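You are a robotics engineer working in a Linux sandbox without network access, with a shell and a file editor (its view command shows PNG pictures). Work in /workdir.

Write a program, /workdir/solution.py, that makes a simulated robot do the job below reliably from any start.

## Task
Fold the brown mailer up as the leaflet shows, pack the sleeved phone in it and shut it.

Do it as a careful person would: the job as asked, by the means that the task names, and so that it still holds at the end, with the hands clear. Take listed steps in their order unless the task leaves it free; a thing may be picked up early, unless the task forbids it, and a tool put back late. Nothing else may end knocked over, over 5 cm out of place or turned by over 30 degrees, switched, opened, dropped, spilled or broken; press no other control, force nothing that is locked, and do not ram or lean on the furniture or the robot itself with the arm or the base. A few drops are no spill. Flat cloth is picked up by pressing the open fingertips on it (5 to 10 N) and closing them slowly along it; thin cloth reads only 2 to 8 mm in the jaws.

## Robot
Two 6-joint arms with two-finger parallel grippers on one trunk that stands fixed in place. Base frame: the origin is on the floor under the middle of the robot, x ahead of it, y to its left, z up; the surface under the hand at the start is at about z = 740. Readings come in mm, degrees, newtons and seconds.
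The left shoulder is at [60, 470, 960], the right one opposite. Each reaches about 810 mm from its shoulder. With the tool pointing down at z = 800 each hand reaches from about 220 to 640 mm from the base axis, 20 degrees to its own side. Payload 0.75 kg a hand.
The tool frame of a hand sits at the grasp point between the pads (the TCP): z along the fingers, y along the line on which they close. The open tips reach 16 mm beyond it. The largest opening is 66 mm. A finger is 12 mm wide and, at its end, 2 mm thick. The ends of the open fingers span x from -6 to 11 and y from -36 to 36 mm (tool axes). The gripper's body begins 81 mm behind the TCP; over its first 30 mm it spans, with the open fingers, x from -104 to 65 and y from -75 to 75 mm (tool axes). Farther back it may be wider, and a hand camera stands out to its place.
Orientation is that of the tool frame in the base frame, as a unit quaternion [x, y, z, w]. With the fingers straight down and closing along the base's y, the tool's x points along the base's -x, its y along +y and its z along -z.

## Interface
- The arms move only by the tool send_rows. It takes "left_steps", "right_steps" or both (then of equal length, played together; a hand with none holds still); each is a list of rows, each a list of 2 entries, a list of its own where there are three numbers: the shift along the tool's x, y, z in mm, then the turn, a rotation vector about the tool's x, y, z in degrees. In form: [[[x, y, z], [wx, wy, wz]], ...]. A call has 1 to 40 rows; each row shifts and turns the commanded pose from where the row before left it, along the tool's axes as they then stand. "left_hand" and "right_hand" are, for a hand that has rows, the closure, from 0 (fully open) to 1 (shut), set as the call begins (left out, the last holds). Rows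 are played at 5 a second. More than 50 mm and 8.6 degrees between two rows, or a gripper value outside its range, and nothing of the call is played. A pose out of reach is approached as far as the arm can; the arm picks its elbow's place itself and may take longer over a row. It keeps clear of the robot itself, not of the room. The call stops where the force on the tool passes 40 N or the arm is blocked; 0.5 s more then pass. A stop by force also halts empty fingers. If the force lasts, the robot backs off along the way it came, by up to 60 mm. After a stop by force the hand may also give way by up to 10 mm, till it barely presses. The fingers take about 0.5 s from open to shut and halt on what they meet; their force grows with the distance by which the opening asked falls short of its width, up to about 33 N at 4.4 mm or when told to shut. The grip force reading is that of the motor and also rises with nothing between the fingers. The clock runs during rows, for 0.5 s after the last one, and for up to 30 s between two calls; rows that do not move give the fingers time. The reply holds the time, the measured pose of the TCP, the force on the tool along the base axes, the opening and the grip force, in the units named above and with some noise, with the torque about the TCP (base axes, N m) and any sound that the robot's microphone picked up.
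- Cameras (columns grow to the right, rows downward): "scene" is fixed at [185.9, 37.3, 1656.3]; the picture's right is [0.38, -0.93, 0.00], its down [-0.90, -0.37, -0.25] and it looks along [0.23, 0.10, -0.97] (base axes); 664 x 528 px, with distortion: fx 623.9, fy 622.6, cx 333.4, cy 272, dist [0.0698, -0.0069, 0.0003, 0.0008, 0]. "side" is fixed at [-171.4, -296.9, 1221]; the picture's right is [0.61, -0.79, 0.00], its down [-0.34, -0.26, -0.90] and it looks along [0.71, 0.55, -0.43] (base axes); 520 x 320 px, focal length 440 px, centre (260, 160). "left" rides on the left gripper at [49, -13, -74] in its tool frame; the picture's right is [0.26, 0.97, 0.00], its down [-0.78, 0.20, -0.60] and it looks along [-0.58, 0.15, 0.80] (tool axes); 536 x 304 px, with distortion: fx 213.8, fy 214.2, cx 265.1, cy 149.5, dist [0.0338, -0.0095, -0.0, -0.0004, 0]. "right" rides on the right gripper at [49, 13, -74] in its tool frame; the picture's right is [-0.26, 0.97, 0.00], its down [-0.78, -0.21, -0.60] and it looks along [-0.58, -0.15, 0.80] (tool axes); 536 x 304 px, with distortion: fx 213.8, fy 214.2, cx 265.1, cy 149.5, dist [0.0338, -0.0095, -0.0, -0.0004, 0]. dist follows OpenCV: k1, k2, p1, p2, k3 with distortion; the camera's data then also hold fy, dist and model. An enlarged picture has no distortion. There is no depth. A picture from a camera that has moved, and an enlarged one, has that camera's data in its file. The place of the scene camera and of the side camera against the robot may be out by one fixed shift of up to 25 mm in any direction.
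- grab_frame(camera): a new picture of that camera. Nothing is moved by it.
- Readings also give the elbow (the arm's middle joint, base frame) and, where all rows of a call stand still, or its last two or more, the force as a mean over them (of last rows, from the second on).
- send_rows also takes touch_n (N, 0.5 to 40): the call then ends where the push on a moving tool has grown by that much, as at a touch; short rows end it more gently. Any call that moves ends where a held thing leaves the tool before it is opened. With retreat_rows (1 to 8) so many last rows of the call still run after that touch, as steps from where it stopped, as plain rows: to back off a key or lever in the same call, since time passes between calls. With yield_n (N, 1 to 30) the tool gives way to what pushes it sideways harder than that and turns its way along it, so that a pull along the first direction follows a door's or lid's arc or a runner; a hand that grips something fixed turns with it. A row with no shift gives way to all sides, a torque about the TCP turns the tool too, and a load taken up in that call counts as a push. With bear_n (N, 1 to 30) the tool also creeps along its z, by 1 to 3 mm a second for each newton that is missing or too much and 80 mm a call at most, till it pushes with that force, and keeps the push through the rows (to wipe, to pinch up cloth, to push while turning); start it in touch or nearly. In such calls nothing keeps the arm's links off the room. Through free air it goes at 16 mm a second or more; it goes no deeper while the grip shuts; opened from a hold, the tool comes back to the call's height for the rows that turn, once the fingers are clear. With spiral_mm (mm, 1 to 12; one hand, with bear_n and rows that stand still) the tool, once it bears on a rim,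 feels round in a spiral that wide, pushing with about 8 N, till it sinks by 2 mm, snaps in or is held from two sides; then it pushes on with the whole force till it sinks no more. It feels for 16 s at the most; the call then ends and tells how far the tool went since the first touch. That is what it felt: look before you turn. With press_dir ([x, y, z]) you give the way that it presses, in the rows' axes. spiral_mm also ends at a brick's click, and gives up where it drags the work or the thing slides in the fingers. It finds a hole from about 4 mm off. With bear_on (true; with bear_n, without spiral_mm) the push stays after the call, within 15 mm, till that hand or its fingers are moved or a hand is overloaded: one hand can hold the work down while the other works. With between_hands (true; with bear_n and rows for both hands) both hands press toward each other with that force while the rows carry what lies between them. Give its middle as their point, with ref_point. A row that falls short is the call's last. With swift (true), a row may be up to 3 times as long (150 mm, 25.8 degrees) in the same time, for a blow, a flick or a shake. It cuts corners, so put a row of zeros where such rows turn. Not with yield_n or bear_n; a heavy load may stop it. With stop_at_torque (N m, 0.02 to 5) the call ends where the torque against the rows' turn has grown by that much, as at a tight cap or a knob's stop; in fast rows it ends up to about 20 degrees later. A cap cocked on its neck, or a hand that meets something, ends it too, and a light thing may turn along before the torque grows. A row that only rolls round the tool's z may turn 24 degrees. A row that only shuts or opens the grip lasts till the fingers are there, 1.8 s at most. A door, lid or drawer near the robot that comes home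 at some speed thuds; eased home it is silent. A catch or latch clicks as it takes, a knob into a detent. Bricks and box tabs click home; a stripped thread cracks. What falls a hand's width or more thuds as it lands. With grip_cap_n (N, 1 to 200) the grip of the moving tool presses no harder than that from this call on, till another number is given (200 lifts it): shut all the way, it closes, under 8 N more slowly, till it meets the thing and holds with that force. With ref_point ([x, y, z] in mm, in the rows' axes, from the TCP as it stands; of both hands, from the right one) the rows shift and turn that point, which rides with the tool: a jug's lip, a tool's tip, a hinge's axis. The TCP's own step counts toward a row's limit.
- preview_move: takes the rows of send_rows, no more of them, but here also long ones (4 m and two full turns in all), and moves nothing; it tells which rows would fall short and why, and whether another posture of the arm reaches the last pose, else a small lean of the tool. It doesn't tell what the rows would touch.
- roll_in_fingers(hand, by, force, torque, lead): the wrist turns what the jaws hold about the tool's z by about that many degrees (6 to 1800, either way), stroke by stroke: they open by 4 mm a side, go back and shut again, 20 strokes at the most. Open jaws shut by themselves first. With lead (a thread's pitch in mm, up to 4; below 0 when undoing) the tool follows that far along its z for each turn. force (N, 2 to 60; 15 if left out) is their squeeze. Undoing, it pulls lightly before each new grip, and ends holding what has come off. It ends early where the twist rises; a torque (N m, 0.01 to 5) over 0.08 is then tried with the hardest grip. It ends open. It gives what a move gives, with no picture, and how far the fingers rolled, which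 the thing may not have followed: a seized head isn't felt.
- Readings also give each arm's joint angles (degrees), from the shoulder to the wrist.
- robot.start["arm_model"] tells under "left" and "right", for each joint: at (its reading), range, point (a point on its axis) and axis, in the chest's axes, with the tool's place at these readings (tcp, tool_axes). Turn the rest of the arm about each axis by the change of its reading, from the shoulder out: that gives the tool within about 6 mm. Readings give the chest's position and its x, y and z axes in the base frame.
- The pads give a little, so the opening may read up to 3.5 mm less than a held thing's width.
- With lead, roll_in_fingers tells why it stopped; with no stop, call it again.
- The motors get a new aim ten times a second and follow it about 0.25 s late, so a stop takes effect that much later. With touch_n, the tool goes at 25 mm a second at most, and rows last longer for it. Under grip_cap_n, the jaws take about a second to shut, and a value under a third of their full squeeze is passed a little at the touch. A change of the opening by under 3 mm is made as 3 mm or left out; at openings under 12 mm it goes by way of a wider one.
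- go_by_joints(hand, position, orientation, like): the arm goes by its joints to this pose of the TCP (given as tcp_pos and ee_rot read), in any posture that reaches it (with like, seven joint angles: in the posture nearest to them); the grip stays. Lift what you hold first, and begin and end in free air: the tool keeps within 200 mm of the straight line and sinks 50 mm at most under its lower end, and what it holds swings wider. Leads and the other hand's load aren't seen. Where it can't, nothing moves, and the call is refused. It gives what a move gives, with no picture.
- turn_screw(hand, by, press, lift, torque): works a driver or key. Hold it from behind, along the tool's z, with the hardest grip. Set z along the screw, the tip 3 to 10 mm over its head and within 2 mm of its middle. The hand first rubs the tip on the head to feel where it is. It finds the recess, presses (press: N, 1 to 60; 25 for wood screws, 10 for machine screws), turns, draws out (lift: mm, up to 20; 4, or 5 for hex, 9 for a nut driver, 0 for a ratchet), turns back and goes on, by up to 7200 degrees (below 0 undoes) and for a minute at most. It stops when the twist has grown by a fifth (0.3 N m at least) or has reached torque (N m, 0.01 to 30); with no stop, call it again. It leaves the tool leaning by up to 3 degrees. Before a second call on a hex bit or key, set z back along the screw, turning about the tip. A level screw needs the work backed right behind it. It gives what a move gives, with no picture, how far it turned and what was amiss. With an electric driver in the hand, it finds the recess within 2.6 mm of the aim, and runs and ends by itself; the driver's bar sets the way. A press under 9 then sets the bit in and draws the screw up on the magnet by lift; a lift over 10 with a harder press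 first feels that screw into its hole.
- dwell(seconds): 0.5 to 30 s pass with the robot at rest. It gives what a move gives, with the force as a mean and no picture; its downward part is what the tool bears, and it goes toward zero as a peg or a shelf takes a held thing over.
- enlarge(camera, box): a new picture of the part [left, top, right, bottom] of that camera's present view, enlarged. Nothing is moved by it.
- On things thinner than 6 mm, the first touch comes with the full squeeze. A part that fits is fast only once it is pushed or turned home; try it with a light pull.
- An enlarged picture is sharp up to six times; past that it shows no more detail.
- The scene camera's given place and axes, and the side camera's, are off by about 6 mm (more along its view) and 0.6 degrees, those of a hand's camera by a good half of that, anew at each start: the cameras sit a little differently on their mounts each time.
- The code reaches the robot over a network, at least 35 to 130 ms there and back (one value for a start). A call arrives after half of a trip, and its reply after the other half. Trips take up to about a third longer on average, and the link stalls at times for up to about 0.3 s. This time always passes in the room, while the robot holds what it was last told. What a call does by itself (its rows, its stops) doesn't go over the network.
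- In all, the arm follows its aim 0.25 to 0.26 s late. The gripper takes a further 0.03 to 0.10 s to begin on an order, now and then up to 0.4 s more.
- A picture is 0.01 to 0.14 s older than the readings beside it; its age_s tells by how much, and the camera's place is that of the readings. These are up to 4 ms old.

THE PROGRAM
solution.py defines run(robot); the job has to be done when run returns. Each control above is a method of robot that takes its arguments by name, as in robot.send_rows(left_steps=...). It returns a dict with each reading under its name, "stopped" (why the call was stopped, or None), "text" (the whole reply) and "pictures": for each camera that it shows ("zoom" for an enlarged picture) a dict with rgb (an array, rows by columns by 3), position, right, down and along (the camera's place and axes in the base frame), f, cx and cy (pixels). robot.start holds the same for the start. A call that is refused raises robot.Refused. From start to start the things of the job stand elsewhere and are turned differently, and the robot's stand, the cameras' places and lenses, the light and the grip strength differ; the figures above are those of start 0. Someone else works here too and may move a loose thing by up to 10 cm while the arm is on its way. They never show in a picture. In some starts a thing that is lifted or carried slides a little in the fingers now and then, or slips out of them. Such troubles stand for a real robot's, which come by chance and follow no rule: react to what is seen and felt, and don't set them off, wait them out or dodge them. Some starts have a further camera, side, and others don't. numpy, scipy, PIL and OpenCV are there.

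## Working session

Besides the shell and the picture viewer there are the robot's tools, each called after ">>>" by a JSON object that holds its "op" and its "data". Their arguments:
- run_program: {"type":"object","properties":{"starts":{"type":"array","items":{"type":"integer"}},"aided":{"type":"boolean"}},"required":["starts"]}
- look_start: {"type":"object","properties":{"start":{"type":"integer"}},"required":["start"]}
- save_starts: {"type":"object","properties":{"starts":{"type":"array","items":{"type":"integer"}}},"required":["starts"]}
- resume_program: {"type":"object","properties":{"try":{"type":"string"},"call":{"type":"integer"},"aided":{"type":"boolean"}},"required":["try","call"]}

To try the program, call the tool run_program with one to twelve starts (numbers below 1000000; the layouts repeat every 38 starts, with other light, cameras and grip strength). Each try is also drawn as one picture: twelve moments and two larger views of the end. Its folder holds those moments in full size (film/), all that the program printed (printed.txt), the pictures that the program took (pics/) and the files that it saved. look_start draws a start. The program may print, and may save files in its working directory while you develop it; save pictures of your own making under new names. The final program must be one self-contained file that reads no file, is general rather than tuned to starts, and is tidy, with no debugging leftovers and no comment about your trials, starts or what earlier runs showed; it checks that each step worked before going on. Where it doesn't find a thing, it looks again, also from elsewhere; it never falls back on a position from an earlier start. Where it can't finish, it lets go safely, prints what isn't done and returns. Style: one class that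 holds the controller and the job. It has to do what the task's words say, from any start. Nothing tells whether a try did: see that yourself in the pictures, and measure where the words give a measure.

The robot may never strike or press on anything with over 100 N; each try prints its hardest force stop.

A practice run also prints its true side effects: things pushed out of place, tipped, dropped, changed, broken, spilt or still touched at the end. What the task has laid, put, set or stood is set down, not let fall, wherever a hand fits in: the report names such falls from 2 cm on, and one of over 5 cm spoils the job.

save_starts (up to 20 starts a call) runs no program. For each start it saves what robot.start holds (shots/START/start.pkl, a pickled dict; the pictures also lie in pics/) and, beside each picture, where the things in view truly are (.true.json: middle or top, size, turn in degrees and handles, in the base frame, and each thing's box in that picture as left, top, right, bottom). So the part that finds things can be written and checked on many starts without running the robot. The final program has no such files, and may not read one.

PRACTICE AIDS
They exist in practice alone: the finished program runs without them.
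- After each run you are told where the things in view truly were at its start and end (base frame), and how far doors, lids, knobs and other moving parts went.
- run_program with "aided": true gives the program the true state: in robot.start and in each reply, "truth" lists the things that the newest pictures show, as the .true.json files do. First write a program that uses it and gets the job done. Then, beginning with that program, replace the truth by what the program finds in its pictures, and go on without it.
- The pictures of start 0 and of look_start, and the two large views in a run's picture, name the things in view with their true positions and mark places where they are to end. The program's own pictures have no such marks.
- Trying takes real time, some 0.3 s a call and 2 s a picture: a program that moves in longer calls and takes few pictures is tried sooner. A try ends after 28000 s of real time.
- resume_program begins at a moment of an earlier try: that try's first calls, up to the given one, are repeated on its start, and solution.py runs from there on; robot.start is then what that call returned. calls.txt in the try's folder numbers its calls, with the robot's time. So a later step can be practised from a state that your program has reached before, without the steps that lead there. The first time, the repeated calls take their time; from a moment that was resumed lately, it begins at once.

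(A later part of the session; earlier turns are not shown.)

```bash
cd /workdir; cat src/a_base.py src/b_vision.py
```

```text
"""Fold the brown mailer, pack the sleeved phone in it and shut it.

Lengths are in mm, angles in degrees and forces in N. The mailer's frame has its
origin under the middle of the base panel, x along its length and y toward the lid.
"""
import itertools
import math
import re
from types import SimpleNamespace

import cv2
import numpy as np
from scipy.optimize import least_squares
from scipy.spatial.transform import Rotation

inv = np.linalg.inv
norm = np.linalg.norm


# ---------------------------------------------------------------- geometry

def sin(a):
    return np.sin(np.radians(a))


def cos(a):
    return np.cos(np.radians(a))


def wrap(a):
    return (a + 180) % 360 - 180


def rot(x=0., y=0., z=0.):
    """Rotation matrix of a rotation vector."""
    angle = math.sqrt(x * x + y * y + z * z)
    if angle < 1e-9:
        return np.eye(3)
    k = np.array([[0, -z, y], [z, 0, -x], [-y, x, 0]]) / angle
    return np.eye(3) + sin(angle) * k + (1 - cos(angle)) * k @ k


def rotvec(matrix):
    return np.degrees(Rotation.from_matrix(matrix).as_rotvec())


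def pose(position=(0, 0, 0), turn=np.eye(3)):
    result = np.eye(4)
    result[:3, :3], result[:3, 3] = turn, position
    return result


def apply(frame, points):
    return np.asarray(points, float) @ frame[:3, :3].T + frame[:3, 3]


def on_table(x, y, yaw):
    return pose((x, y, TABLE), rot(z=yaw))


def yaw_of(frame):
    return math.degrees(math.atan2(frame[1, 0], frame[0, 0]))


def near(frame, other, mm, degrees):
    return norm(frame[:2, 3] - other[:2, 3]) <= mm and abs(wrap(yaw_of(frame) - yaw_of(other))) <= degrees


def steps(first, last, size):
    """Evenly spaced values after `first` up to `last`, at most `size` apart."""
    return np.linspace(first, last, max(1, math.ceil(abs(last - first) / size)) + 1)[1:]


def between(start, end, mm=8, degrees=3):
    """Poses on the table that lead evenly from one to another, both included."""
    shift, turn = end[:2, 3] - start[:2, 3], wrap(yaw_of(end) - yaw_of(start))
    count = math.ceil(max(1, norm(shift) / mm, abs(turn) / degrees))
    return [on_table(*(start[:2, 3] + shift * t), yaw_of(start) + turn * t) for t in np.linspace(0, 1, count + 1)]


# ---------------------------------------------------------------- the arms

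TABLE = 740.
HANDS = ('left', 'right')
SIDE = {'left': 1, 'right': -1}
OTHER = {'left': 'right', 'right': 'left'}
OPEN = 66.
TIP = np.array([3.5, 0, 16])
JOINT_RANGE = np.array([[-175, 175], [-104, 71], [2, 178], [-175, 175], [11, 126], [-175, 175]])
JOINT_STIFFNESS = np.radians([150, 265, 240, 70, 82, 50])   # N m per degree
# Outer corners of the gripper's rail and cameras, in the tool frame.
GRIPPER = np.array([(x, side * y, z) for x, y, z in ((-35, 75, -81), (25, 75, -81), (-104, 23, -89), (65, 25, -74),
                                                      (22, 45, -64), (30, 30, -200)) for side in (-1, 1)])
SLAB = (182, 845)                                           # front and top of the room that the robot's stand takes
SURVEY = ((40, 80, 0), (50, 80, -70), (10, 65, 0), (60, 55, -50), (105, 55, -30), (90, 55, 40), (60, 60, 100))
CAMERA_MOUNT = {'left': pose((48.7, -12.85, -73.7), rot(-31.14, -23.96, 72.43)),
                'right': pose((48.7, 12.85, -73.7), rot(-25.67, -33.37, 100.79))}


class Trouble(Exception):
    """A move was stopped or cannot be made."""


def links(hand, q):
    """Frames of the six joints and of the tool."""
    s = SIDE[hand]
    frames = [pose((60, 470 * s, 960), rot(z=-s * q[0]))]
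    for shift, turn in (((0, 0, 0), rot(y=q[1])), ((59.55, 0, 300), rot(y=q[2] - 90)),
                        ((200, 0, 0), rot(x=-s * q[3])), ((100, 0, 0), rot(y=q[4])),
                        ((100, 0, 0), rot(x=-s * q[5])), ((99.7, 0, 0), rot(y=90))):
        frames.append(frames[-1] @ pose(shift, turn))
    return frames


def tool_pose(hand, q):
    return links(hand, q)[-1]


def joints_for(hand, target):
    """Joint angles for a tool pose, with the wrist bent downward."""
    s = SIDE[hand]
    upper, slant = math.hypot(59.55, 300), math.degrees(math.atan2(59.55, 300))
    wrist = target[:3, 3] - 199.7 * target[:3, 2] - (60, 470 * s, 960)
    out, far = math.hypot(*wrist[:2]), norm(wrist)
    spread = (upper ** 2 + far ** 2 - 300 ** 2) / (2 * upper * far)
    if spread > 1:
        raise Trouble(f'the {hand} hand cannot reach so far')
    up = math.atan2(wrist[2], out) + math.acos(spread)
    q1 = -s * math.degrees(math.atan2(wrist[1], wrist[0]))
    q2 = 90 - math.degrees(up) - slant
    q3 = 90 - q2 - math.degrees(math.atan2(wrist[2] - upper * math.sin(up), out - upper * math.cos(up)))
    r = (rot(z=-s * q1) @ rot(y=q2 + q3 - 90)).T @ target[:3, :3] @ rot(y=-90)
    return np.array([q1, q2, q3, -s * math.degrees(math.atan2(r[1, 0], -r[2, 0])),
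                     math.degrees(math.acos(np.clip(r[0, 0], -1, 1))),
                     -s * math.degrees(math.atan2(r[0, 1], r[0, 2]))])


def leeway(q):
    """Distance of the nearest joint from the end of its range."""
    return min((q - JOINT_RANGE[:, 0]).min(), (JOINT_RANGE[:, 1] - q).min())


def overdrive(hand, q, heading, force, point):
    """How far to command each joint beyond q to beat sag and friction and to push with a force."""
    frames, s = links(hand, q), SIDE[hand]
    elbow, wrist = (math.hypot(*(frames[i][:2, 3] - frames[0][:2, 3])) / 1000 for i in (2, 4))
    sag = np.array([0, .21 + .25 * elbow + 2.3 * wrist, .21 + .37 * (wrist - elbow), 0, .02, 0])
    friction = np.array([.15, .61 + 1.84 * elbow + .2 * wrist, .41, .14, .17, .17])
    contact = apply(frames[-1], point)
    torque = [sign * np.cross(frame[:3, axis], contact - frame[:3, 3]) @ force / 1000
              for frame, axis, sign in zip(frames, (2, 1, 1, 0, 1, 0), (-s, 1, 1, -s, 1, -s))]
    return heading * friction - sag + torque / JOINT_STIFFNESS


def aim(azimuth, dip, roll=0.):
    """Tool axes with the fingers along an azimuth, dipped below level; at roll 0 the jaws are level."""
    return rot(z=azimuth) @ rot(y=dip - 90) @ np.diag([-1., 1, -1]) @ rot(z=roll)


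def upright(hand, position, heading, lean):
    """Tool axes with the fingers down, leant so that they point away from the shoulder."""
    away = np.asarray(position[:2]) - (60, 470 * SIDE[hand])
    away = away * lean / norm(away)
    return rot(away[1], -away[0]) @ aim(heading, 90)


def leaning(x, y, heading):
    """Tool axes with the fingers down and the wrist leant toward x and y by so many degrees."""
    return rot(-y, x) @ aim(heading, 90)


def facing(position, target, roll):
    """Tool pose that has a target in the free half of its camera's picture."""
    x, y, z = np.asarray(target) - position
    return place(position, aim(math.degrees(math.atan2(y, x)), math.degrees(math.atan2(-z, math.hypot(x, y))), roll) @ rot(y=18))


def place(position, axes, point=TIP):
    """Tool pose that brings a point of the tool to a position."""
    return pose(np.asarray(position, float) - axes @ point, axes)


def fingertip(finger, opening, back=0.):
    """Point on the pad of a finger (+1 or -1 along the tool's y), `back` mm from its end."""
    return np.array([3.5, finger * opening / 2, 16 - back])


def touching(frame, spot, axes, finger=0, opening=0):
    """Tool pose that has one finger, or else the shut fingers, touch a panel's outer face at a spot."""
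    halves = (0, finger) if finger else (-1, 1)
    corners = np.array([(x, half * thick, z) for xs, thick, z in (((-6, 6), 2, 0), ((-13.5, 9), 11, -22))
                        for x in xs for half in halves])
    depth = (corners @ axes.T @ frame[:3, 2]).max()
    return place(apply(frame, spot) - depth * frame[:3, 2], axes, fingertip(finger, opening))


def line(start, end, mm, degrees):
    """Tool poses that take the fingertips straight from one pose to another."""
    turn = rotvec(end[:3, :3] @ start[:3, :3].T)
    first, last = apply(start, TIP), apply(end, TIP)
    count = max(1, math.ceil(norm(last - first) / mm), math.ceil(norm(turn) / degrees))
    return [place(first + (last - first) * t, rot(*turn * t) @ start[:3, :3]) for t in steps(0, count, 1) / count]


# ---------------------------------------------------------------- the mailer

CARD = 2.8
MID = CARD / 2
BLANK_MIDDLE = np.array([0, 43, 0])


def mirrored(half):
    return half + [(-x, y) for x, y in half[::-1] if x]


def die_cut():
    """For each panel: its parent, a point on its crease, the crease's axis and its flat outline."""
    ear = [(90, 56.4), (135.5, 56.6), (139.2, 60.6), (139.2, 81), (114.3, 95.2), (90, 96.8)]
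    inner = [(145.1, 51.2), (187.3, 48.3), (187.3, 38.5), (190.1, 36.7), (190.1, 19.5), (187.3, 17.7)]
    wing = [(82, 101.3), (87.7, 102.4), (93.7, 106), (99.6, 112.3), (105.6, 121), (111.5, 132.3),
            (117.5, 145.8), (117.5, 184.5), (82, 196.8)]
    across = lambda half: half + [(x, -y) for x, y in half[::-1]]
    panels = {
        'base': (None, None, None, mirrored([(93.2, -54), (93.2, 54)])),
        'front': ('base', (0, -54), (-1, 0),
                  mirrored([(0, -88.3), (5.4, -89.7), (9.4, -93.6), (10.8, -99), (90, -99), (90, -54)])),
        'back': ('base', (0, 54), (1, 0), mirrored([(90, 54), (90, 99)])),
        'lid': ('back', (0, 99), (1, 0), mirrored([(82, 99), (82, 203.5)])),
        'tuck': ('lid', (0, 203.5), (1, 0),
                 mirrored([(77.2, 203.5), (77.2, 220.5), (75.5, 229), (70.8, 236), (63.6, 240.8), (55.2, 242.5)]))}
    for hand in HANDS:
        s = -SIDE[hand]
        for name, parent, crease, outline in (
                ('outer', 'base', 93.2, across([(93.2, 54), (98.5, 55.3), (138.2, 55.3)])),
                ('top', f'{hand} outer', 138.2, across([(138.2, 51.2), (145.1, 51.2)])),
                ('inner', f'{hand} top', 145.1, across(inner)),
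                ('front ear', 'front', 90, [(x, -y) for x, y in ear]),
                ('back ear', 'back', 90, ear),
                ('wing', 'lid', 82, wing)):
            panels[f'{hand} {name}'] = (parent, (s * crease, 0), (0, -s), [(s * x, y) for x, y in outline])
    return panels


PANELS = die_cut()


def panel_frames(box, angles):
    """Frames that carry each panel from the flat blank to its place."""
    frames = {'base': box}
    for name, (parent, crease, axis, _) in PANELS.items():
        if parent:
            turn = rot(axis[0] * angles.get(name, 0), axis[1] * angles.get(name, 0))
            pivot = np.array([*crease, MID])
            frames[name] = frames[parent] @ pose(pivot - turn @ pivot, turn)
    return frames


def span(lengths, angles):
    """End of a chain of panels, as inward distance from its first crease and height."""
    slopes = np.cumsum(angles)
    return np.array([-np.dot(lengths, cos(slopes)), MID + np.dot(lengths, sin(slopes))])


# ---------------------------------------------------------------- pictures

# Hues as the logarithms of red and of blue over green.
HUES = {'grey': (0, -.03), 'table': (-.19, -.14), 'card': (.21, -.32), 'paper': (.06, -.15), 'tray': (-.18, .24),
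        'sleeve': (.27, -.02), 'phone': (.6, -.08), 'label': (.08, -.6), 'other': (-.5, .55)}
KIND = {name: index for index, name in enumerate(HUES)}
PHONE_KINDS = ('sleeve', 'phone', 'label')


def camera_frame(picture):
    u, _, v = np.linalg.svd(np.c_[picture['right'], picture['down'], picture['along']])
    return pose(picture['position'], u @ v)


def make_view(picture, frame):
    """A picture with its camera, balanced in colour by the table, and what each pixel shows."""
    rgb = cv2.GaussianBlur(picture['rgb'].astype(np.float32), (0, 0), .7) + 4
    hue = np.log(rgb[..., ::2] / rgb[..., 1:2])
    table = (norm(hue - HUES['table'], axis=2) < .13) & (rgb[..., 1] > 40)
    if table.mean() > .02:
        cast = (np.median(hue[table], axis=0) - HUES['table']).astype(np.float32)
        hue -= cast
        rgb[..., ::2] /= np.exp(cast)
    kinds = np.argmin([((hue - np.float32(known)) ** 2).sum(2) for known in HUES.values()], axis=0).astype(np.uint8)
    bright = np.median(rgb[table, 1]) if table.any() else 120
    kinds[(rgb.max(2) < 25) | (kinds == KIND['paper']) & (rgb[..., 1] < .75 * bright)] = KIND['grey']
    return SimpleNamespace(rgb=rgb, kinds=kinds, bright=bright, frame=frame, centre=np.array([picture['cx'], picture['cy']]) - .5,
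                           focal=np.array([picture['f'], picture.get('fy', picture['f'])]),
                           dist=picture.get('dist', np.zeros(5)))


def project(view, points, frame=None):
    """Pixels of points; those that the lens cannot see land far outside the picture."""
    local = apply(inv(view.frame if frame is None else frame), points)
    seen = norm(local[..., :2], axis=-1) < 1.6 * local[..., 2]
    x, y = np.moveaxis(local[..., :2] / np.where(seen, local[..., 2], 1e9)[..., None], -1, 0)
    k1, k2, p1, p2, k3 = view.dist
    r = x * x + y * y
    bent = np.stack([x * k + 2 * p1 * x * y + p2 * (r + 2 * x * x), y * k + p1 * (r + 2 * y * y) + 2 * p2 * x * y], -1)
    return np.where(seen[..., None], bent * view.focal + view.centre, -1000)


def sample(image, pixels, smooth=True):
    return cv2.remap(image, pixels.astype(np.float32), None, cv2.INTER_LINEAR if smooth else cv2.INTER_NEAREST)


def table_map(view, xs, ys):
    """What a view shows at a grid of places on the table."""
    x, y = np.meshgrid(xs, ys, indexing='ij')
    return sample(view.kinds, project(view, np.stack([x, y, 0 * x + TABLE], -1)), smooth=False)


def worth(kinds):
    """For each kind of pixel, whether it speaks for a thing of some kinds or against it."""
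    return np.array([1 if name in kinds else 0 if name in ('grey', 'paper') else -1 for name in HUES], np.float32)


def search(views, solids, kinds, guess, reach, turns, cell):
    """The pose near a guess at which some solids best cover the pixels of their kinds, and how well they do."""
    def shadows(view, turn):
        eye, frame = view.frame[:3, 3], guess @ pose(turn=rot(z=turn))
        placed = [apply(frame, solid) - eye for solid in solids]
        return [eye[:2] - guess[:2, 3] + p[:, :2] * (TABLE - eye[2]) / p[:, 2:] for p in placed]

    size = math.ceil((max(norm(np.vstack(shadows(view, turn)), axis=1).max()
                          for view in views for turn in turns[::4]) + 20) / cell)
    offsets = np.arange(-size - reach // cell, size + reach // cell + 1) * cell
    maps = [worth(kinds)[table_map(view, guess[0, 3] + offsets, guess[1, 3] + offsets)] for view in views]
    band = cv2.getStructuringElement(cv2.MORPH_ELLIPSE, (2 * (12 // cell) + 1,) * 2)
    best = (-1, guess)
    for turn in turns:
        scores = []
        for view, seen in zip(views, maps):
            cover = np.zeros((2 * size + 1,) * 2, np.float32)
            for shadow in shadows(view, turn):
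                cv2.fillConvexPoly(cover, cv2.convexHull(np.int32((shadow[:, ::-1] / cell + size) * 16)), 1, shift=4)
            wide = cv2.dilate(cover, band)
            scores.append(cv2.matchTemplate(seen, 2 * cover - wide, cv2.TM_CCORR) / wide.sum())
        i, j = np.unravel_index(np.argmax(sum(scores)), scores[0].shape)
        total = sum(score[i, j] for score in scores)
        if total > best[0]:
            best = total, on_table(guess[0, 3] + offsets[size + i], guess[1, 3] + offsets[size + j], yaw_of(guess) + turn)
    return best[1], best[0]


def block(half_x, half_y, bottom, top):
    return np.array([(x, y, z) for x in (-half_x, half_x) for y in (-half_y, half_y) for z in (bottom, top)], float)


TRAY = block(65, 95, 0, 11)
PHONE = block(28, 63, 4, 28)


def mailer_solids(angles):
    frames = panel_frames(np.eye(4), angles)
    return [apply(frames[name], [(x, y, MID) for x, y in panel[3]]) for name, panel in PANELS.items()]


def blank_map():
    """The number of the panel at every half millimetre of the flat blank, 0 beside it."""
    image = np.zeros((760, 880), np.uint8)
    for number, panel in enumerate(PANELS.values(), 1):
        cv2.fillPoly(image, [np.int32((np.array(panel[3]) + BLANK_CORNER) * 32)], number, shift=4)
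    return image


def rim_samples():
    """Points along the outlines of the panels: their panel, their place and their outward normal."""
    samples = []
    for index, panel in enumerate(PANELS.values()):
        corners = np.array([(x, y, 0.) for x, y in panel[3]])
        following = np.roll(corners, -1, axis=0)
        up = np.array([0, 0, np.sign(np.cross(corners, following)[:, 2].sum())])
        for a, b in zip(corners, following):
            count = round(norm(b - a) / 5)
            samples += [(index, a + (b - a) * (i + .5) / count, np.cross(b - a, up) / norm(b - a)) for i in range(count)]
    return [np.array(column) for column in zip(*samples)]


BLANK_CORNER = np.array([220, 120])
BLANK = blank_map()
RIM_PANEL, RIM_POINT, RIM_NORMAL = rim_samples()


def sight(view, box):
    """The camera's frame, turned so that the flat blank best covers the card in its picture."""
    inside = np.uint8(BLANK[::16, ::16] > 0)
    rows, columns = np.nonzero(cv2.dilate(inside, np.ones((5, 5), np.uint8)))
    points = apply(box, np.c_[np.c_[columns, rows] * 8 - BLANK_CORNER, 0 * rows])[None]
    signs, seen = 2. * inside[rows, columns] - 1, worth(('card',))[view.kinds]
    turns = itertools.product(range(-14, 15, 2), range(-14, 15, 2), range(-6, 7, 3))
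    return max((view.frame @ pose(turn=rot(*turn)) for turn in turns),
               key=lambda frame: sample(seen, project(view, points, frame), smooth=False)[0] @ signs)


def frame_stack(box, angles):
    return np.array(list(panel_frames(box, angles).values()))


def carried(frames, points):
    return np.einsum('nij,nj->ni', frames[:, :3, :3], points) + frames[:, :3, 3]


def hit(number, frame, eye, rays, face):
    """How far along each ray from the eye a panel lies; infinite for the rays that pass it."""
    start, ways = (eye - frame[:3, 3]) @ frame[:3, :3], rays @ frame[:3, :3]
    far = (face - start[2]) / (ways[:, 2] + 1e-9)
    x, y = (np.clip((start[i] + BLANK_CORNER[i] + far * ways[:, i]) * 2 + .5, 0, BLANK.shape[1 - i] - 1).astype(int) for i in (0, 1))
    return np.where((BLANK[y, x] == number) & (far > 0), far, np.inf)


def first_hit(frames, eye, rays):
    return np.min([hit(number, frame, eye, rays, face) for number, frame in enumerate(frames, 1) for face in (0, CARD)], axis=0)


def judge(view, middle):
    """A function that tells how badly some panel frames explain a view: by card in the wrong
    place, and by changes of shade within a panel."""
    eye = view.frame[:3, 3]
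    grid = np.mgrid[-230:231:5, -230:231:5].reshape(2, -1).T
    points = middle + grid @ np.linalg.svd([middle - eye])[2][1:]
    pixels = project(view, points)[None]
    kinds, red = sample(view.kinds, pixels, smooth=False)[0], sample(view.rgb, pixels)[0, :, 0]
    backdrop = np.isin(kinds, (KIND['grey'], KIND['paper'])) & (red > .55 * view.bright)
    plain = np.isin(kinds, (KIND['card'], KIND['table'], KIND['tray'])) | backdrop
    rays, card, shade = points[plain] - eye, kinds[plain] == KIND['card'], np.log(red[plain] + 8)
    known = {}

    def cost(frames):
        depths = [np.full(len(rays), 1e9)]
        for number, frame in enumerate(frames, 1):
            if number not in known or (known[number][0] != frame).any():
                known[number] = frame, hit(number, frame, eye, rays, MID)
            depths.append(known[number][1])
        panel = np.argmin(depths, axis=0)
        both = card & (panel > 0)
        means = np.bincount(panel[both], shade[both]) / np.bincount(panel[both]).clip(1)
        return (card != (panel > 0)).sum() + np.minimum(((shade[both] - means[panel[both]]) / .5) ** 2, .7).sum()

    return cost


def bend_to_match(views, box, angles, creases):
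    """The pose of the mailer, and the angles of some creases, that explain the views best."""
    judges = [judge(view, apply(box, BLANK_MIDDLE + (0, 0, 40))) for view in views]

    def state(x):
        return box @ pose((x[0], x[1], 0), rot(z=x[2] / 2)), {**angles, **dict(zip(creases, x[3:]))}

    def cost(x):
        frames = frame_stack(*state(x))
        return sum(one(frames) for one in judges) + .05 * abs(x - old).sum()

    old = np.array([0, 0, 0] + [angles[name] for name in creases], float)
    grid = np.linspace(0, 90, (1, 19, 10, 6)[len(creases)])
    best = min([old] + [np.r_[0, 0, 0, shape] for shape in itertools.product(grid, repeat=len(creases))], key=cost)
    least, moves = cost(best), np.eye(len(old))
    moves = np.vstack([moves, moves[3:-1] - moves[4:]])
    for size in (12, 6, 6, 3, 3):
        for move in np.vstack([moves, -moves]) * size:
            while (trial := cost(best + move)) < least:
                best, least = best + move, trial
    return state(best)


def contour(view, frame, frames):
    """The edges of the mailer that stand out in a view: for each sample its panel, its place on the
    panel, its pixel, the way out across it, and whether more card lies behind it."""
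    eye, own = frame[:3, 3], frames[RIM_PANEL]
    local = np.einsum('nji,nj->ni', own[:, :3, :3], eye - own[:, :3, 3]) - RIM_POINT
    above = local[:, 2] > MID
    points = RIM_POINT + np.outer(above != ((local * RIM_NORMAL).sum(1) > 0), (0, 0, CARD))
    places = carried(own, points)
    rays, along = places - eye, carried(own, points + np.cross(RIM_NORMAL, (0, 0, 1))) - places
    out = np.cross(rays, along)
    out *= (np.sign((out * (places - carried(own, RIM_POINT - 3 * RIM_NORMAL + (0, 0, MID)))).sum(1)) / norm(out, axis=1))[:, None]
    distance = norm(rays, axis=1)
    gap = np.min([(first_hit(frames, eye, rays + out * mm) - 1) * distance for mm in (1, 4.5)], axis=0)
    pixels = project(view, places, frame)
    tangent = project(view, places + along, frame) - pixels
    across = np.c_[tangent[:, 1], -tangent[:, 0]] / (norm(tangent, axis=1, keepdims=True) + 1e-9)
    across *= np.sign((across * (project(view, places + out, frame) - pixels)).sum(1))[:, None]
    keep = (gap > 5) & (pixels > 3).all(1) & (pixels < np.array(view.kinds.shape[::-1]) - 4).all(1)
    return RIM_PANEL[keep], points[keep], pixels[keep], across[keep], np.isfinite(gap[keep])


def edge_offsets(view, pixels, across, inner, reach):
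    """How far across each expected edge the picture has one, in pixels, and how clearly."""
    ticks = np.arange(-reach - 3, reach + 3.1, .5)
    spots = pixels[:, None] + across[:, None] * ticks[:, None]
    rgb, kinds = sample(view.rgb, spots), sample(view.kinds, spots, smooth=False)
    red, light = rgb[..., 0] - rgb[..., 1], rgb.sum(2)
    level = light[:, 4:-8] + light[:, 8:-4] + 60
    outline = (red[:, 4:-8] - red[:, 8:-4]) / level * 25 * (kinds[:, 12:] == KIND['table'])
    shading = abs(light[:, 4:-8] - light[:, 8:-4]) / level * 6 * (kinds[:, 12:] == KIND['card'])
    strength = np.where(inner[:, None], shading, outline) * (kinds[:, :-12] == KIND['card'])
    ticks, rows = ticks[6:-6], np.arange(len(pixels))
    peak = np.clip(np.argmax(strength / (1 + (ticks / reach) ** 2), axis=1), 1, len(ticks) - 2)
    before, at, after = (strength[rows, peak + i] for i in (-1, 0, 1))
    fine = np.clip((before - after) / np.minimum(before - 2 * at + after, -1e-6), -1, 1) / 4
    open_to_view = np.isin(kinds[:, [0, -1]], (KIND['card'], KIND['table'])).all(1)
    return ticks[peak] + fine, np.clip(2 * at - .3, 0, 1), open_to_view


def fit(views, box, angles, slack, reaches):
    """Move the mailer, its creases and the cameras till the model's edges lie on those in the views. The slack
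    tells how far 'box' and 'camera' (mm, degrees) and each named crease may be off. Gives the box,
    the angles, the cameras' frames and the share of the unhidden outline that was found in place."""
    creases = [name for name in slack if name in PANELS]
    sigma = np.r_[np.array(slack['box'])[[0, 0, 1]], [slack[name] for name in creases],
                  np.tile(np.repeat(slack['camera'], 3), len(views))]

    def state(x):
        moves = x[3 + len(creases):].reshape(-1, 6)
        return (box @ pose((x[0], x[1], 0), rot(z=x[2])),
                {**angles, **{name: angles[name] + change for name, change in zip(creases, x[3:])}},
                [view.frame @ pose(move[:3], rot(*move[3:])) for view, move in zip(views, moves)])

    def misses(x):
        *shape, cameras = state(x)
        frames = frame_stack(*shape)
        return np.concatenate([((project(view, carried(frames[panels], points), camera) - targets) * across).sum(1)
                               for view, camera, (panels, points, targets, across, *_) in zip(views, cameras, edges)])

    x = np.zeros(len(sigma))
    for reach in reaches:
        *shape, cameras = state(x)
        edges = []
        for view, camera in zip(views, cameras):
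            panels, points, pixels, across, inner = contour(view, camera, frame_stack(*shape))
            offsets, clear, shown = edge_offsets(view, pixels, across, inner, reach) if len(panels) else (inner,) * 3
            edges.append((panels, points, pixels + across * offsets[:, None], across, clear, inner, shown & ~inner))
        clear, inner, outline = (np.concatenate([edge[i] for edge in edges]) for i in (4, 5, 6))
        miss = misses(x)
        slopes = np.array([(misses(x + step) - miss) / .01 for step in np.eye(len(x)) * .01]).T
        change = np.zeros(len(x))
        for _ in range(5):
            weights = clear * np.where(inner, .3, 1) / (1 + ((miss + slopes @ change) * 4 / reach) ** 2) / reach
            change = -np.linalg.solve(slopes.T @ (slopes * weights[:, None]) + np.diag(sigma ** -2.),
                                      slopes.T @ (weights * miss) + x / sigma ** 2)
        x += change
    return (*state(x), ((abs(misses(x)) < 1.2) & (clear > .2) & outline).sum() / max(120, outline.sum()))
```

```bash
cd /workdir; cat src/c_motion.py src/d_look.py
```

```text
class MailerJob:
    """The controller of both arms and the job that they do."""

    def __init__(self, robot):
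        self.robot = robot
        self.reply = robot.start
        self.zero = {h: np.zeros(6) for h in HANDS}       # true joint angles minus their readings
        self.mount = dict(CAMERA_MOUNT)
        self.command, self.goal, self.heading, self.force = {}, {}, {}, {}
        self.contact = {h: TIP for h in HANDS}            # the point of each tool that pushes
        self.opening = {h: OPEN for h in HANDS}
        self.gate = {h: None for h in HANDS}              # where a hand at work came in
        for hand in HANDS:
            self.adopt(hand)
        self.scene_frame, self.overview, self.surveys = None, None, []
        self.edge, self.far = 270, 520                    # where the table begins and the leaflet stands
        self.box = self.tray = self.tray_place = self.phone = None
        self.angle = dict.fromkeys(PANELS, 0.)
        self.fixed = {'base'}                             # panels that can turn no more
        self.clicks, self.tray_moved = 0, False

    # ------------------------------------------------------------ moving the arms

    def read_pose(self, hand):
        return pose(self.reply[hand + '_tcp_pos'], Rotation.from_quat(self.reply[hand + '_ee_rot']).as_matrix())

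    def joints(self, hand):
        return joints_for(hand, self.read_pose(hand)) + self.zero[hand]

    def where(self, hand):
        """The true pose of a tool."""
        return tool_pose(hand, self.joints(hand))

    def wanted(self, hand):
        return tool_pose(hand, self.goal[hand])

    def adopt(self, hand):
        """Take the measured pose as the commanded one."""
        self.command[hand], self.goal[hand] = self.read_pose(hand), self.joints(hand)
        self.heading[hand], self.force[hand] = np.zeros(6), np.zeros(3)

    def solve(self, hand, target):
        q = joints_for(hand, target)
        if leeway(q) < 0:
            raise Trouble(f'a joint of the {hand} arm would pass its range')
        return q

    def room(self, hand, poses):
        """How far some tool poses keep from the ends of the joints' ranges, the stand and the leaflet."""
        least = np.inf
        for target in poses:
            x, _, z = apply(target, GRIPPER).T
            clear = min(np.maximum(x - SLAB[0], z - SLAB[1]).min(), (self.far + .5 * (z - TABLE) - x).min())
            try:
                least = min(least, leeway(joints_for(hand, target)), clear / 2)
            except Trouble:
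                return -99
        return least

    def commands(self, hand, path, forces=None):
        """The poses to command for a path of joint angles, pushing with the given forces (base axes)."""
        poses = []
        for q, force in zip(path, forces or [self.force[hand]] * len(path)):
            if abs(q - self.goal[hand]).max() > 60:
                raise Trouble(f'the {hand} wrist would flip')
            self.heading[hand] = np.clip(self.heading[hand] + (q - self.goal[hand]) / .04, -1, 1)
            self.goal[hand], self.force[hand] = q, np.asarray(force, float)
            extra = overdrive(hand, q, self.heading[hand], self.force[hand], self.contact[hand])
            poses.append(tool_pose(hand, q - self.zero[hand] + extra))
        return poses

    def send(self, commands, loaded=False, **options):
        """Play equally long lists of commanded poses for one hand or both. Card that slides
        out of the jaws ends a call; unless the hand is loaded, the move then goes on."""
        todo = [dict(zip(commands, poses)) for poses in zip(*commands.values())]
        while todo:
            rows, origin = {hand: [] for hand in todo[0]}, []
            for index, poses in enumerate(todo):
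                changes = [inv(self.command[hand]) @ poses[hand] for hand in poses]
                parts = max(math.ceil(max(norm(c[:3, 3]) / 49, norm(rotvec(c[:3, :3])) / 8.5, 1)) for c in changes)
                if len(origin) + parts > 40:
                    break
                origin += [index] * parts
                for (hand, target), change in zip(poses.items(), changes):
                    shift, turn = change[:3, 3] / parts, rotvec(change[:3, :3]) / parts
                    rows[hand] += [[(rot(*turn * i).T @ shift).tolist(), turn.tolist()] for i in range(parts)]
                    self.command[hand] = target
            self.reply = self.robot.send_rows(**{hand + '_steps': rows[hand] for hand in rows}, **options)
            self.clicks += str(self.reply.get('heard')).count('click')
            cause = self.reply['stopped'] or next((key for key in self.reply if 'out of reach' in key), None)
            if not cause:
                todo = todo[origin[-1] + 1:]
            elif 'left the tool' in cause and not loaded:
                row = re.search(r'row (\d+)', cause)
                done = origin[min(int(row[1]), len(origin)) - 1] if row else origin[-1]
                todo = [{**self.command, **poses} for poses in todo[done:]]
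                self.command = {hand: self.read_pose(hand) for hand in HANDS}
            else:
                for hand in HANDS:
                    self.adopt(hand)
                raise Trouble(cause)

    def play(self, hand, path, forces=None, grip=None, **options):
        """Go through joint angles, one a row."""
        if grip is not None:
            options[hand + '_hand'] = 1 - grip / OPEN
            self.opening[hand] = grip
        self.send({hand: self.commands(hand, path, forces)}, **options)

    def follow(self, hand, poses, forces=None, **options):
        """Go through tool poses and let the arm settle at the last."""
        path = [self.solve(hand, target) for target in poses]
        self.play(hand, path + path[-1:], forces and list(forces) + list(forces)[-1:], **options)

    def glide(self, hand, target, mm=25, degrees=7, **options):
        self.follow(hand, line(self.wanted(hand), target, mm, degrees), **options)

    def shift(self, hand, vector, mm=25, **options):
        self.glide(hand, pose(vector) @ self.wanted(hand), mm, **options)

    def stay(self, hand, rows=4, force=None, **options):
        """Keep the pose while the force changes or the fingers move."""
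        before = self.force[hand]
        after = before if force is None else np.array(force, float)
        self.play(hand, [self.goal[hand]] * rows, [before + (after - before) * min(1, (i + 1) / 3) for i in range(rows)], **options)

    def swing(self, hand, target, **options):
        """Go to a pose by the joints, through free air."""
        start, end = self.goal[hand], self.solve(hand, target)
        count = max(1, math.ceil((abs(end - start) / (6, 6, 6, 10, 8, 12)).max()))
        path = [start + (end - start) * t for t in steps(0, count, 1) / count] + [end]
        self.play(hand, path, [np.zeros(3)] * len(path), **options)

    def jump(self, hand, target):
        """Go to a pose by the robot's own joint move, which also sets the command anew."""
        q = self.solve(hand, target)
        command = tool_pose(hand, q - self.zero[hand])
        self.reply = self.robot.go_by_joints(
            hand=hand, position=command[:3, 3].tolist(),
            orientation=Rotation.from_matrix(command[:3, :3]).as_quat().tolist(),
            like=np.insert(q - self.zero[hand], 2, 0).tolist())
        self.adopt(hand)
        self.command[hand], self.goal[hand] = command, q

    def wait(self, seconds):
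        self.reply = self.robot.dwell(seconds=seconds)

    def rest_pose(self, hand):
        return facing(np.array([240., 300 * SIDE[hand], 950]), (365, 0, 780), 0)

    def enter(self, hand, target, opening, out=120, up=80):
        """Come to a pose near the work from above and from the hand's own side."""
        self.gate[hand] = gate = pose((0, out * SIDE[hand], up)) @ target
        self.swing(hand, gate, grip=opening)
        self.glide(hand, target)
        if self.gate[OTHER[hand]] is None:
            self.check_still()

    def leave(self, hand, up=0):
        """Lift off the work, go out the way the hand came in, and rest."""
        if up:
            self.stay(hand, 3, force=(0, 0, 0))
            self.shift(hand, (0, 0, up), 12)
        if self.gate[hand] is not None:
            self.glide(hand, self.gate[hand])
            self.gate[hand] = None
        self.contact[hand] = TIP
        self.swing(hand, self.rest_pose(hand), grip=OPEN)
        self.jump(hand, self.rest_pose(hand))

    def withdraw(self):
        """Let go, draw both hands back along their fingers and rest them."""
        for hand in sorted(HANDS, key=lambda hand: -self.where(hand)[2, 3]):
            self.gate[hand] = None
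            if norm(self.where(hand)[:3, 3] - self.rest_pose(hand)[:3, 3]) < 25:
                continue
            try:
                self.goal[hand] = self.joints(hand)
                self.stay(hand, force=(0, 0, 0), grip=min(OPEN, self.reply[hand + '_opening'] + 12), grip_cap_n=200)
                self.shift(hand, -50 * self.wanted(hand)[:3, 2], 10)
                self.shift(hand, (0, 90 * SIDE[hand], 70))
            except (Trouble, self.robot.Refused) as trouble:
                print(f'drawing the {hand} hand back: {trouble}')
            self.jump(hand, self.rest_pose(hand))
            self.contact[hand] = TIP

    def press(self, hand, target, force):
        """Set the fingertips down where a pose has them touch, and bear on that surface."""
        self.glide(hand, pose((0, 0, 6)) @ target, 10)
        self.glide(hand, pose((0, 0, -2)) @ target, 2)
        for _ in range(3):
            self.goal[hand] = self.joints(hand)
            self.stay(hand, force=(0, 0, -force))
            if self.reply[hand + '_ft_force'][2] > force + 2:
                break

    # ------------------------------------------------------------ looking

    def take(self, name, reply, key):
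        """A view from a picture of a camera, with the camera where it truly is."""
        picture = reply['pictures'][key]
        view = make_view(picture, camera_frame(picture))
        if name in HANDS:
            view.readings = joints_for(name, view.frame @ inv(CAMERA_MOUNT[name]))
            view.frame = tool_pose(name, view.readings + self.zero[name]) @ self.mount[name]
        elif self.scene_frame is not None:
            view.frame = self.scene_frame
        return view

    def view(self, name):
        view = self.take(name, self.robot.grab_frame(camera=name), name)
        if name == 'scene':
            self.overview = view
        return view

    def close_view(self, hand, point, half_width):
        """An enlarged view of the surroundings of a point."""
        picture = self.robot.start['pictures'][hand]
        x, y, depth = apply(inv(self.where(hand) @ self.mount[hand]), point)
        size = np.array(picture['rgb'].shape[1::-1])
        half = np.minimum(picture['f'] * half_width / depth * np.array([1, .8]), size / 2)
        middle = np.clip(np.array([picture['cx'], picture['cy']]) + picture['f'] * np.array([x, y]) / depth, half, size - half)
        return self.take(hand, self.robot.enlarge(camera=hand, box=np.r_[middle - half, middle + half].astype(int).tolist()), 'zoom')

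    def find_blank(self):
        """Find the flat blank anywhere on the table: from above, else with the hands' cameras."""
        for name in ('scene',) + HANDS:
            view = self.view(name)
            box, quality = search([view], mailer_solids({}), ('card',), on_table(380, 60, 0), 360, np.arange(0, 360, 4), 6)
            if quality > .35:
                self.box, *_, share = fit([view], box, self.angle, {'box': (20, 5), 'camera': (.1, .01)}, (8, 4, 2, 2))
                if share > .35:
                    return view
        raise Trouble('the blank was not found')

    def survey(self):
        """Photograph the flat blank from many postures, and learn from that where the arms and cameras truly are."""
        for _ in range(3):
            self.find_blank()
            before, shots = self.box, []
            centre = apply(before, BLANK_MIDDLE)
            for hand in HANDS:
                s = SIDE[hand]
                anchor = np.array([np.clip(centre[0], 330, 390), s * np.clip(s * centre[1], 30, 230), TABLE])
                for azimuth, dip, roll in SURVEY:
                    spot = anchor - aim(-s * azimuth, dip)[:, 2] * (140 + .4 * norm(anchor - centre))
                    target = facing(spot, centre, s * roll)
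                    if self.room(hand, [target]) > 3:
                        self.swing(hand, target)
                        self.stay(hand, 1)
                        shots += self.locate_camera(hand)
                self.leave(hand)
            scene = self.find_blank()
            if norm(self.box[:3, 3] - before[:3, 3]) < 3 and min(sum(shot[0] == h for shot in shots) for h in HANDS) >= 3:
                self.surveys.append((before, shots))
                self.adjust(scene)
                return
        raise Trouble('the cameras could not be matched to the blank')

    def locate_camera(self, hand):
        """The joint readings of a hand and the frame of its camera over the blank, if it sees enough."""
        view = self.view(hand)
        view.frame = sight(view, self.box)
        _, _, (frame,), share = fit([view], self.box, self.angle, {'box': (.01, .01), 'camera': (20, 6)}, (16, 8, 4, 2, 2, 2))
        self.note('shot', hand, share)
        return [(hand, view.readings, inv(self.box) @ frame)] if share > .75 else []

    def adjust(self, scene):
        """Solve for the zeros of the joints, the mounts of the cameras and the places of the surveyed blanks."""
        def unpack(x):
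            zeros = dict(zip(HANDS, (x[:6], x[12:18])))
            mounts = {hand: CAMERA_MOUNT[hand] @ pose(m[:3], rot(*m[3:])) for hand, m in zip(HANDS, (x[6:12], x[18:24]))}
            return zeros, mounts, [box @ pose((a, b, 0), rot(z=c)) for (box, _), (a, b, c) in zip(self.surveys, x[24:].reshape(-1, 3))]

        def misses(x):
            zeros, mounts, boxes = unpack(x)
            rows = [.4 * x / sigma]
            for box, (_, shots) in zip(boxes, self.surveys):
                for hand, q, frame in shots:
                    seen, expected = box @ frame, tool_pose(hand, q + zeros[hand]) @ mounts[hand]
                    rows += [apply(seen - expected, (0, 0, 110)), 2 * rotvec(seen[:3, :3] @ expected[:3, :3].T)]
            return np.concatenate(rows)

        sigma = np.array(([.5, .7, .7, 2, 2, 2] + [2.5] * 3 + [.3] * 3) * 2 + [30, 30, 5] * len(self.surveys))
        result = least_squares(misses, np.zeros(len(sigma)), loss='soft_l1', f_scale=1.5, x_scale=sigma)
        self.note('adjust', result.fun[len(sigma):].std(), result.x)
        zeros, self.mount, boxes = unpack(result.x)
        for hand in HANDS:
            self.goal[hand] = self.goal[hand] + zeros[hand] - self.zero[hand]
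        self.zero = zeros
        scene.frame = camera_frame(self.robot.start['pictures']['scene'])
        seen, *_ = fit([scene], search([scene], mailer_solids({}), ('card',), boxes[-1], 90, np.arange(-4, 5), 3)[0],
                       self.angle, {'box': (20, 5), 'camera': (.1, .01)}, (6, 3, 2))
        scene.frame = boxes[-1] @ inv(seen) @ scene.frame
        self.box, _, (self.scene_frame,), _ = fit([scene], boxes[-1], self.angle, {'box': (.01, .01), 'camera': (15, .6)}, (3, 2, 2))

    def find_limits(self):
        """Learn where the table begins, and how far it is free ahead."""
        view, xs, ys = self.view('scene'), np.arange(420, 760, 4), np.arange(-260, 460, 4)
        self.edge = 160 + 4 * np.argmax((table_map(view, range(160, 320, 4), ys) == KIND['table']).sum(1) > 25)
        kinds = table_map(view, xs, ys)
        paper = cv2.morphologyEx(np.uint8(kinds == KIND['paper']), cv2.MORPH_OPEN, np.ones((3, 3), np.uint8))
        count, labels, stats, _ = cv2.connectedComponentsWithStats(cv2.dilate(paper, np.ones((5, 5), np.uint8)))
        large = [i for i in range(1, count) if stats[i, cv2.CC_STAT_AREA] > 600]
        self.far = min([xs[(paper & (labels == i)).any(1)].min() for i in large] + [xs[-1]])

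    def find_thing(self, name, solids, kinds, height):
        """Find a thing on the table: from above, else with the right hand's camera from
        several places. Given a height, the hand then measures its place from there."""
        for y in (None, -330, -200, -60, 100):
            view = self.view('scene') if y is None else self.view_down((380, y), 240)
            found, quality = search([view], solids, kinds, on_table(380, -150, 0), 360, np.arange(0, 180, 6), 6)
            if quality > .3 and height:
                view = self.view_down(found[:2, 3], height)
                found, quality = search([view], solids, kinds, found, 80, np.arange(-90, 90, 4), 4)
            self.note(name, found[:2, 3], yaw_of(found), quality)
            if quality > .3:
                return search([view], solids, kinds, found, 6, np.arange(-4, 5), 1)[0]
        raise Trouble(f'the {name} was not found')

    def view_down(self, spot, height):
        """A view from the right hand, held over a spot on the table."""
        x, y = spot
        above = np.array([np.clip(x - 35, 270, 410), min(y, -110), TABLE + height])
        self.swing('right', facing(above, (x, y, TABLE), 0), grip=OPEN)
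        self.stay('right', 2)
        view = self.view('right')
        self.leave('right')
        return view

    def find_tray(self):
        self.tray = self.find_thing('tray', [TRAY], ('tray',) + PHONE_KINDS, 230)

    def find_phone(self, height=None):
        self.phone = self.find_thing('phone', [PHONE], PHONE_KINDS, height)

    def look(self, *creases):
        """Find the mailer's place and the angles of its creases anew; the named ones may have turned far."""
        free = [hand for hand in HANDS if self.gate[hand] is None]
        shapes = [self.angle] + [{**self.angle, name: angle} for name in creases[:1] for angle in (45, 88)]
        for camera, reach, turn in [('scene', 0, 0), ('scene', 132, 40), ('scene', 320, 180)] + [(hand, 320, 180) for hand in free]:
            box, first = self.box, self.view(camera)
            if reach:
                box, _ = max((search([first], mailer_solids(shape), ('card',), box, reach, np.arange(-turn, turn + 1, 4), 4)
                              for shape in shapes), key=lambda found: found[1])
            views = [first] + [self.close_view(hand, apply(box, (0, 40, 50)), 230) for hand in free]
            box, angles = bend_to_match(views, box, self.angle, creases)
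            frames = panel_frames(box, angles)
            slack = {name: 10 if name in creases else .5 if frames[name][2, 2] > .998 else 3 for name in PANELS if name not in self.fixed}
            box, angles, _, share = fit(views, box, angles, {**slack, 'box': (8, 4), 'camera': (1, .25)}, (8, 5, 3, 2, 2))
            self.share = share
            if share > (.75 if reach else .85):
                self.box, self.angle = box, angles
                return
        raise Trouble('the mailer was not found')

    def check_still(self):
        """Make sure that nothing has been moved since the last look from above."""
        before, now = self.overview, self.view('scene')
        things = np.isin(before.kinds, [KIND[name] for name in ('card', 'tray') + PHONE_KINDS])
        bare = np.isin(now.kinds, (KIND['table'], KIND['tray'])) & (now.kinds != before.kinds) & (now.rgb[..., 1] > .6 * now.bright)
        count = cv2.erode(np.uint8(things & bare), np.ones((4, 4), np.uint8)).sum()
        self.still = count
        if count > 80:
            raise Trouble('something was moved meanwhile')
```

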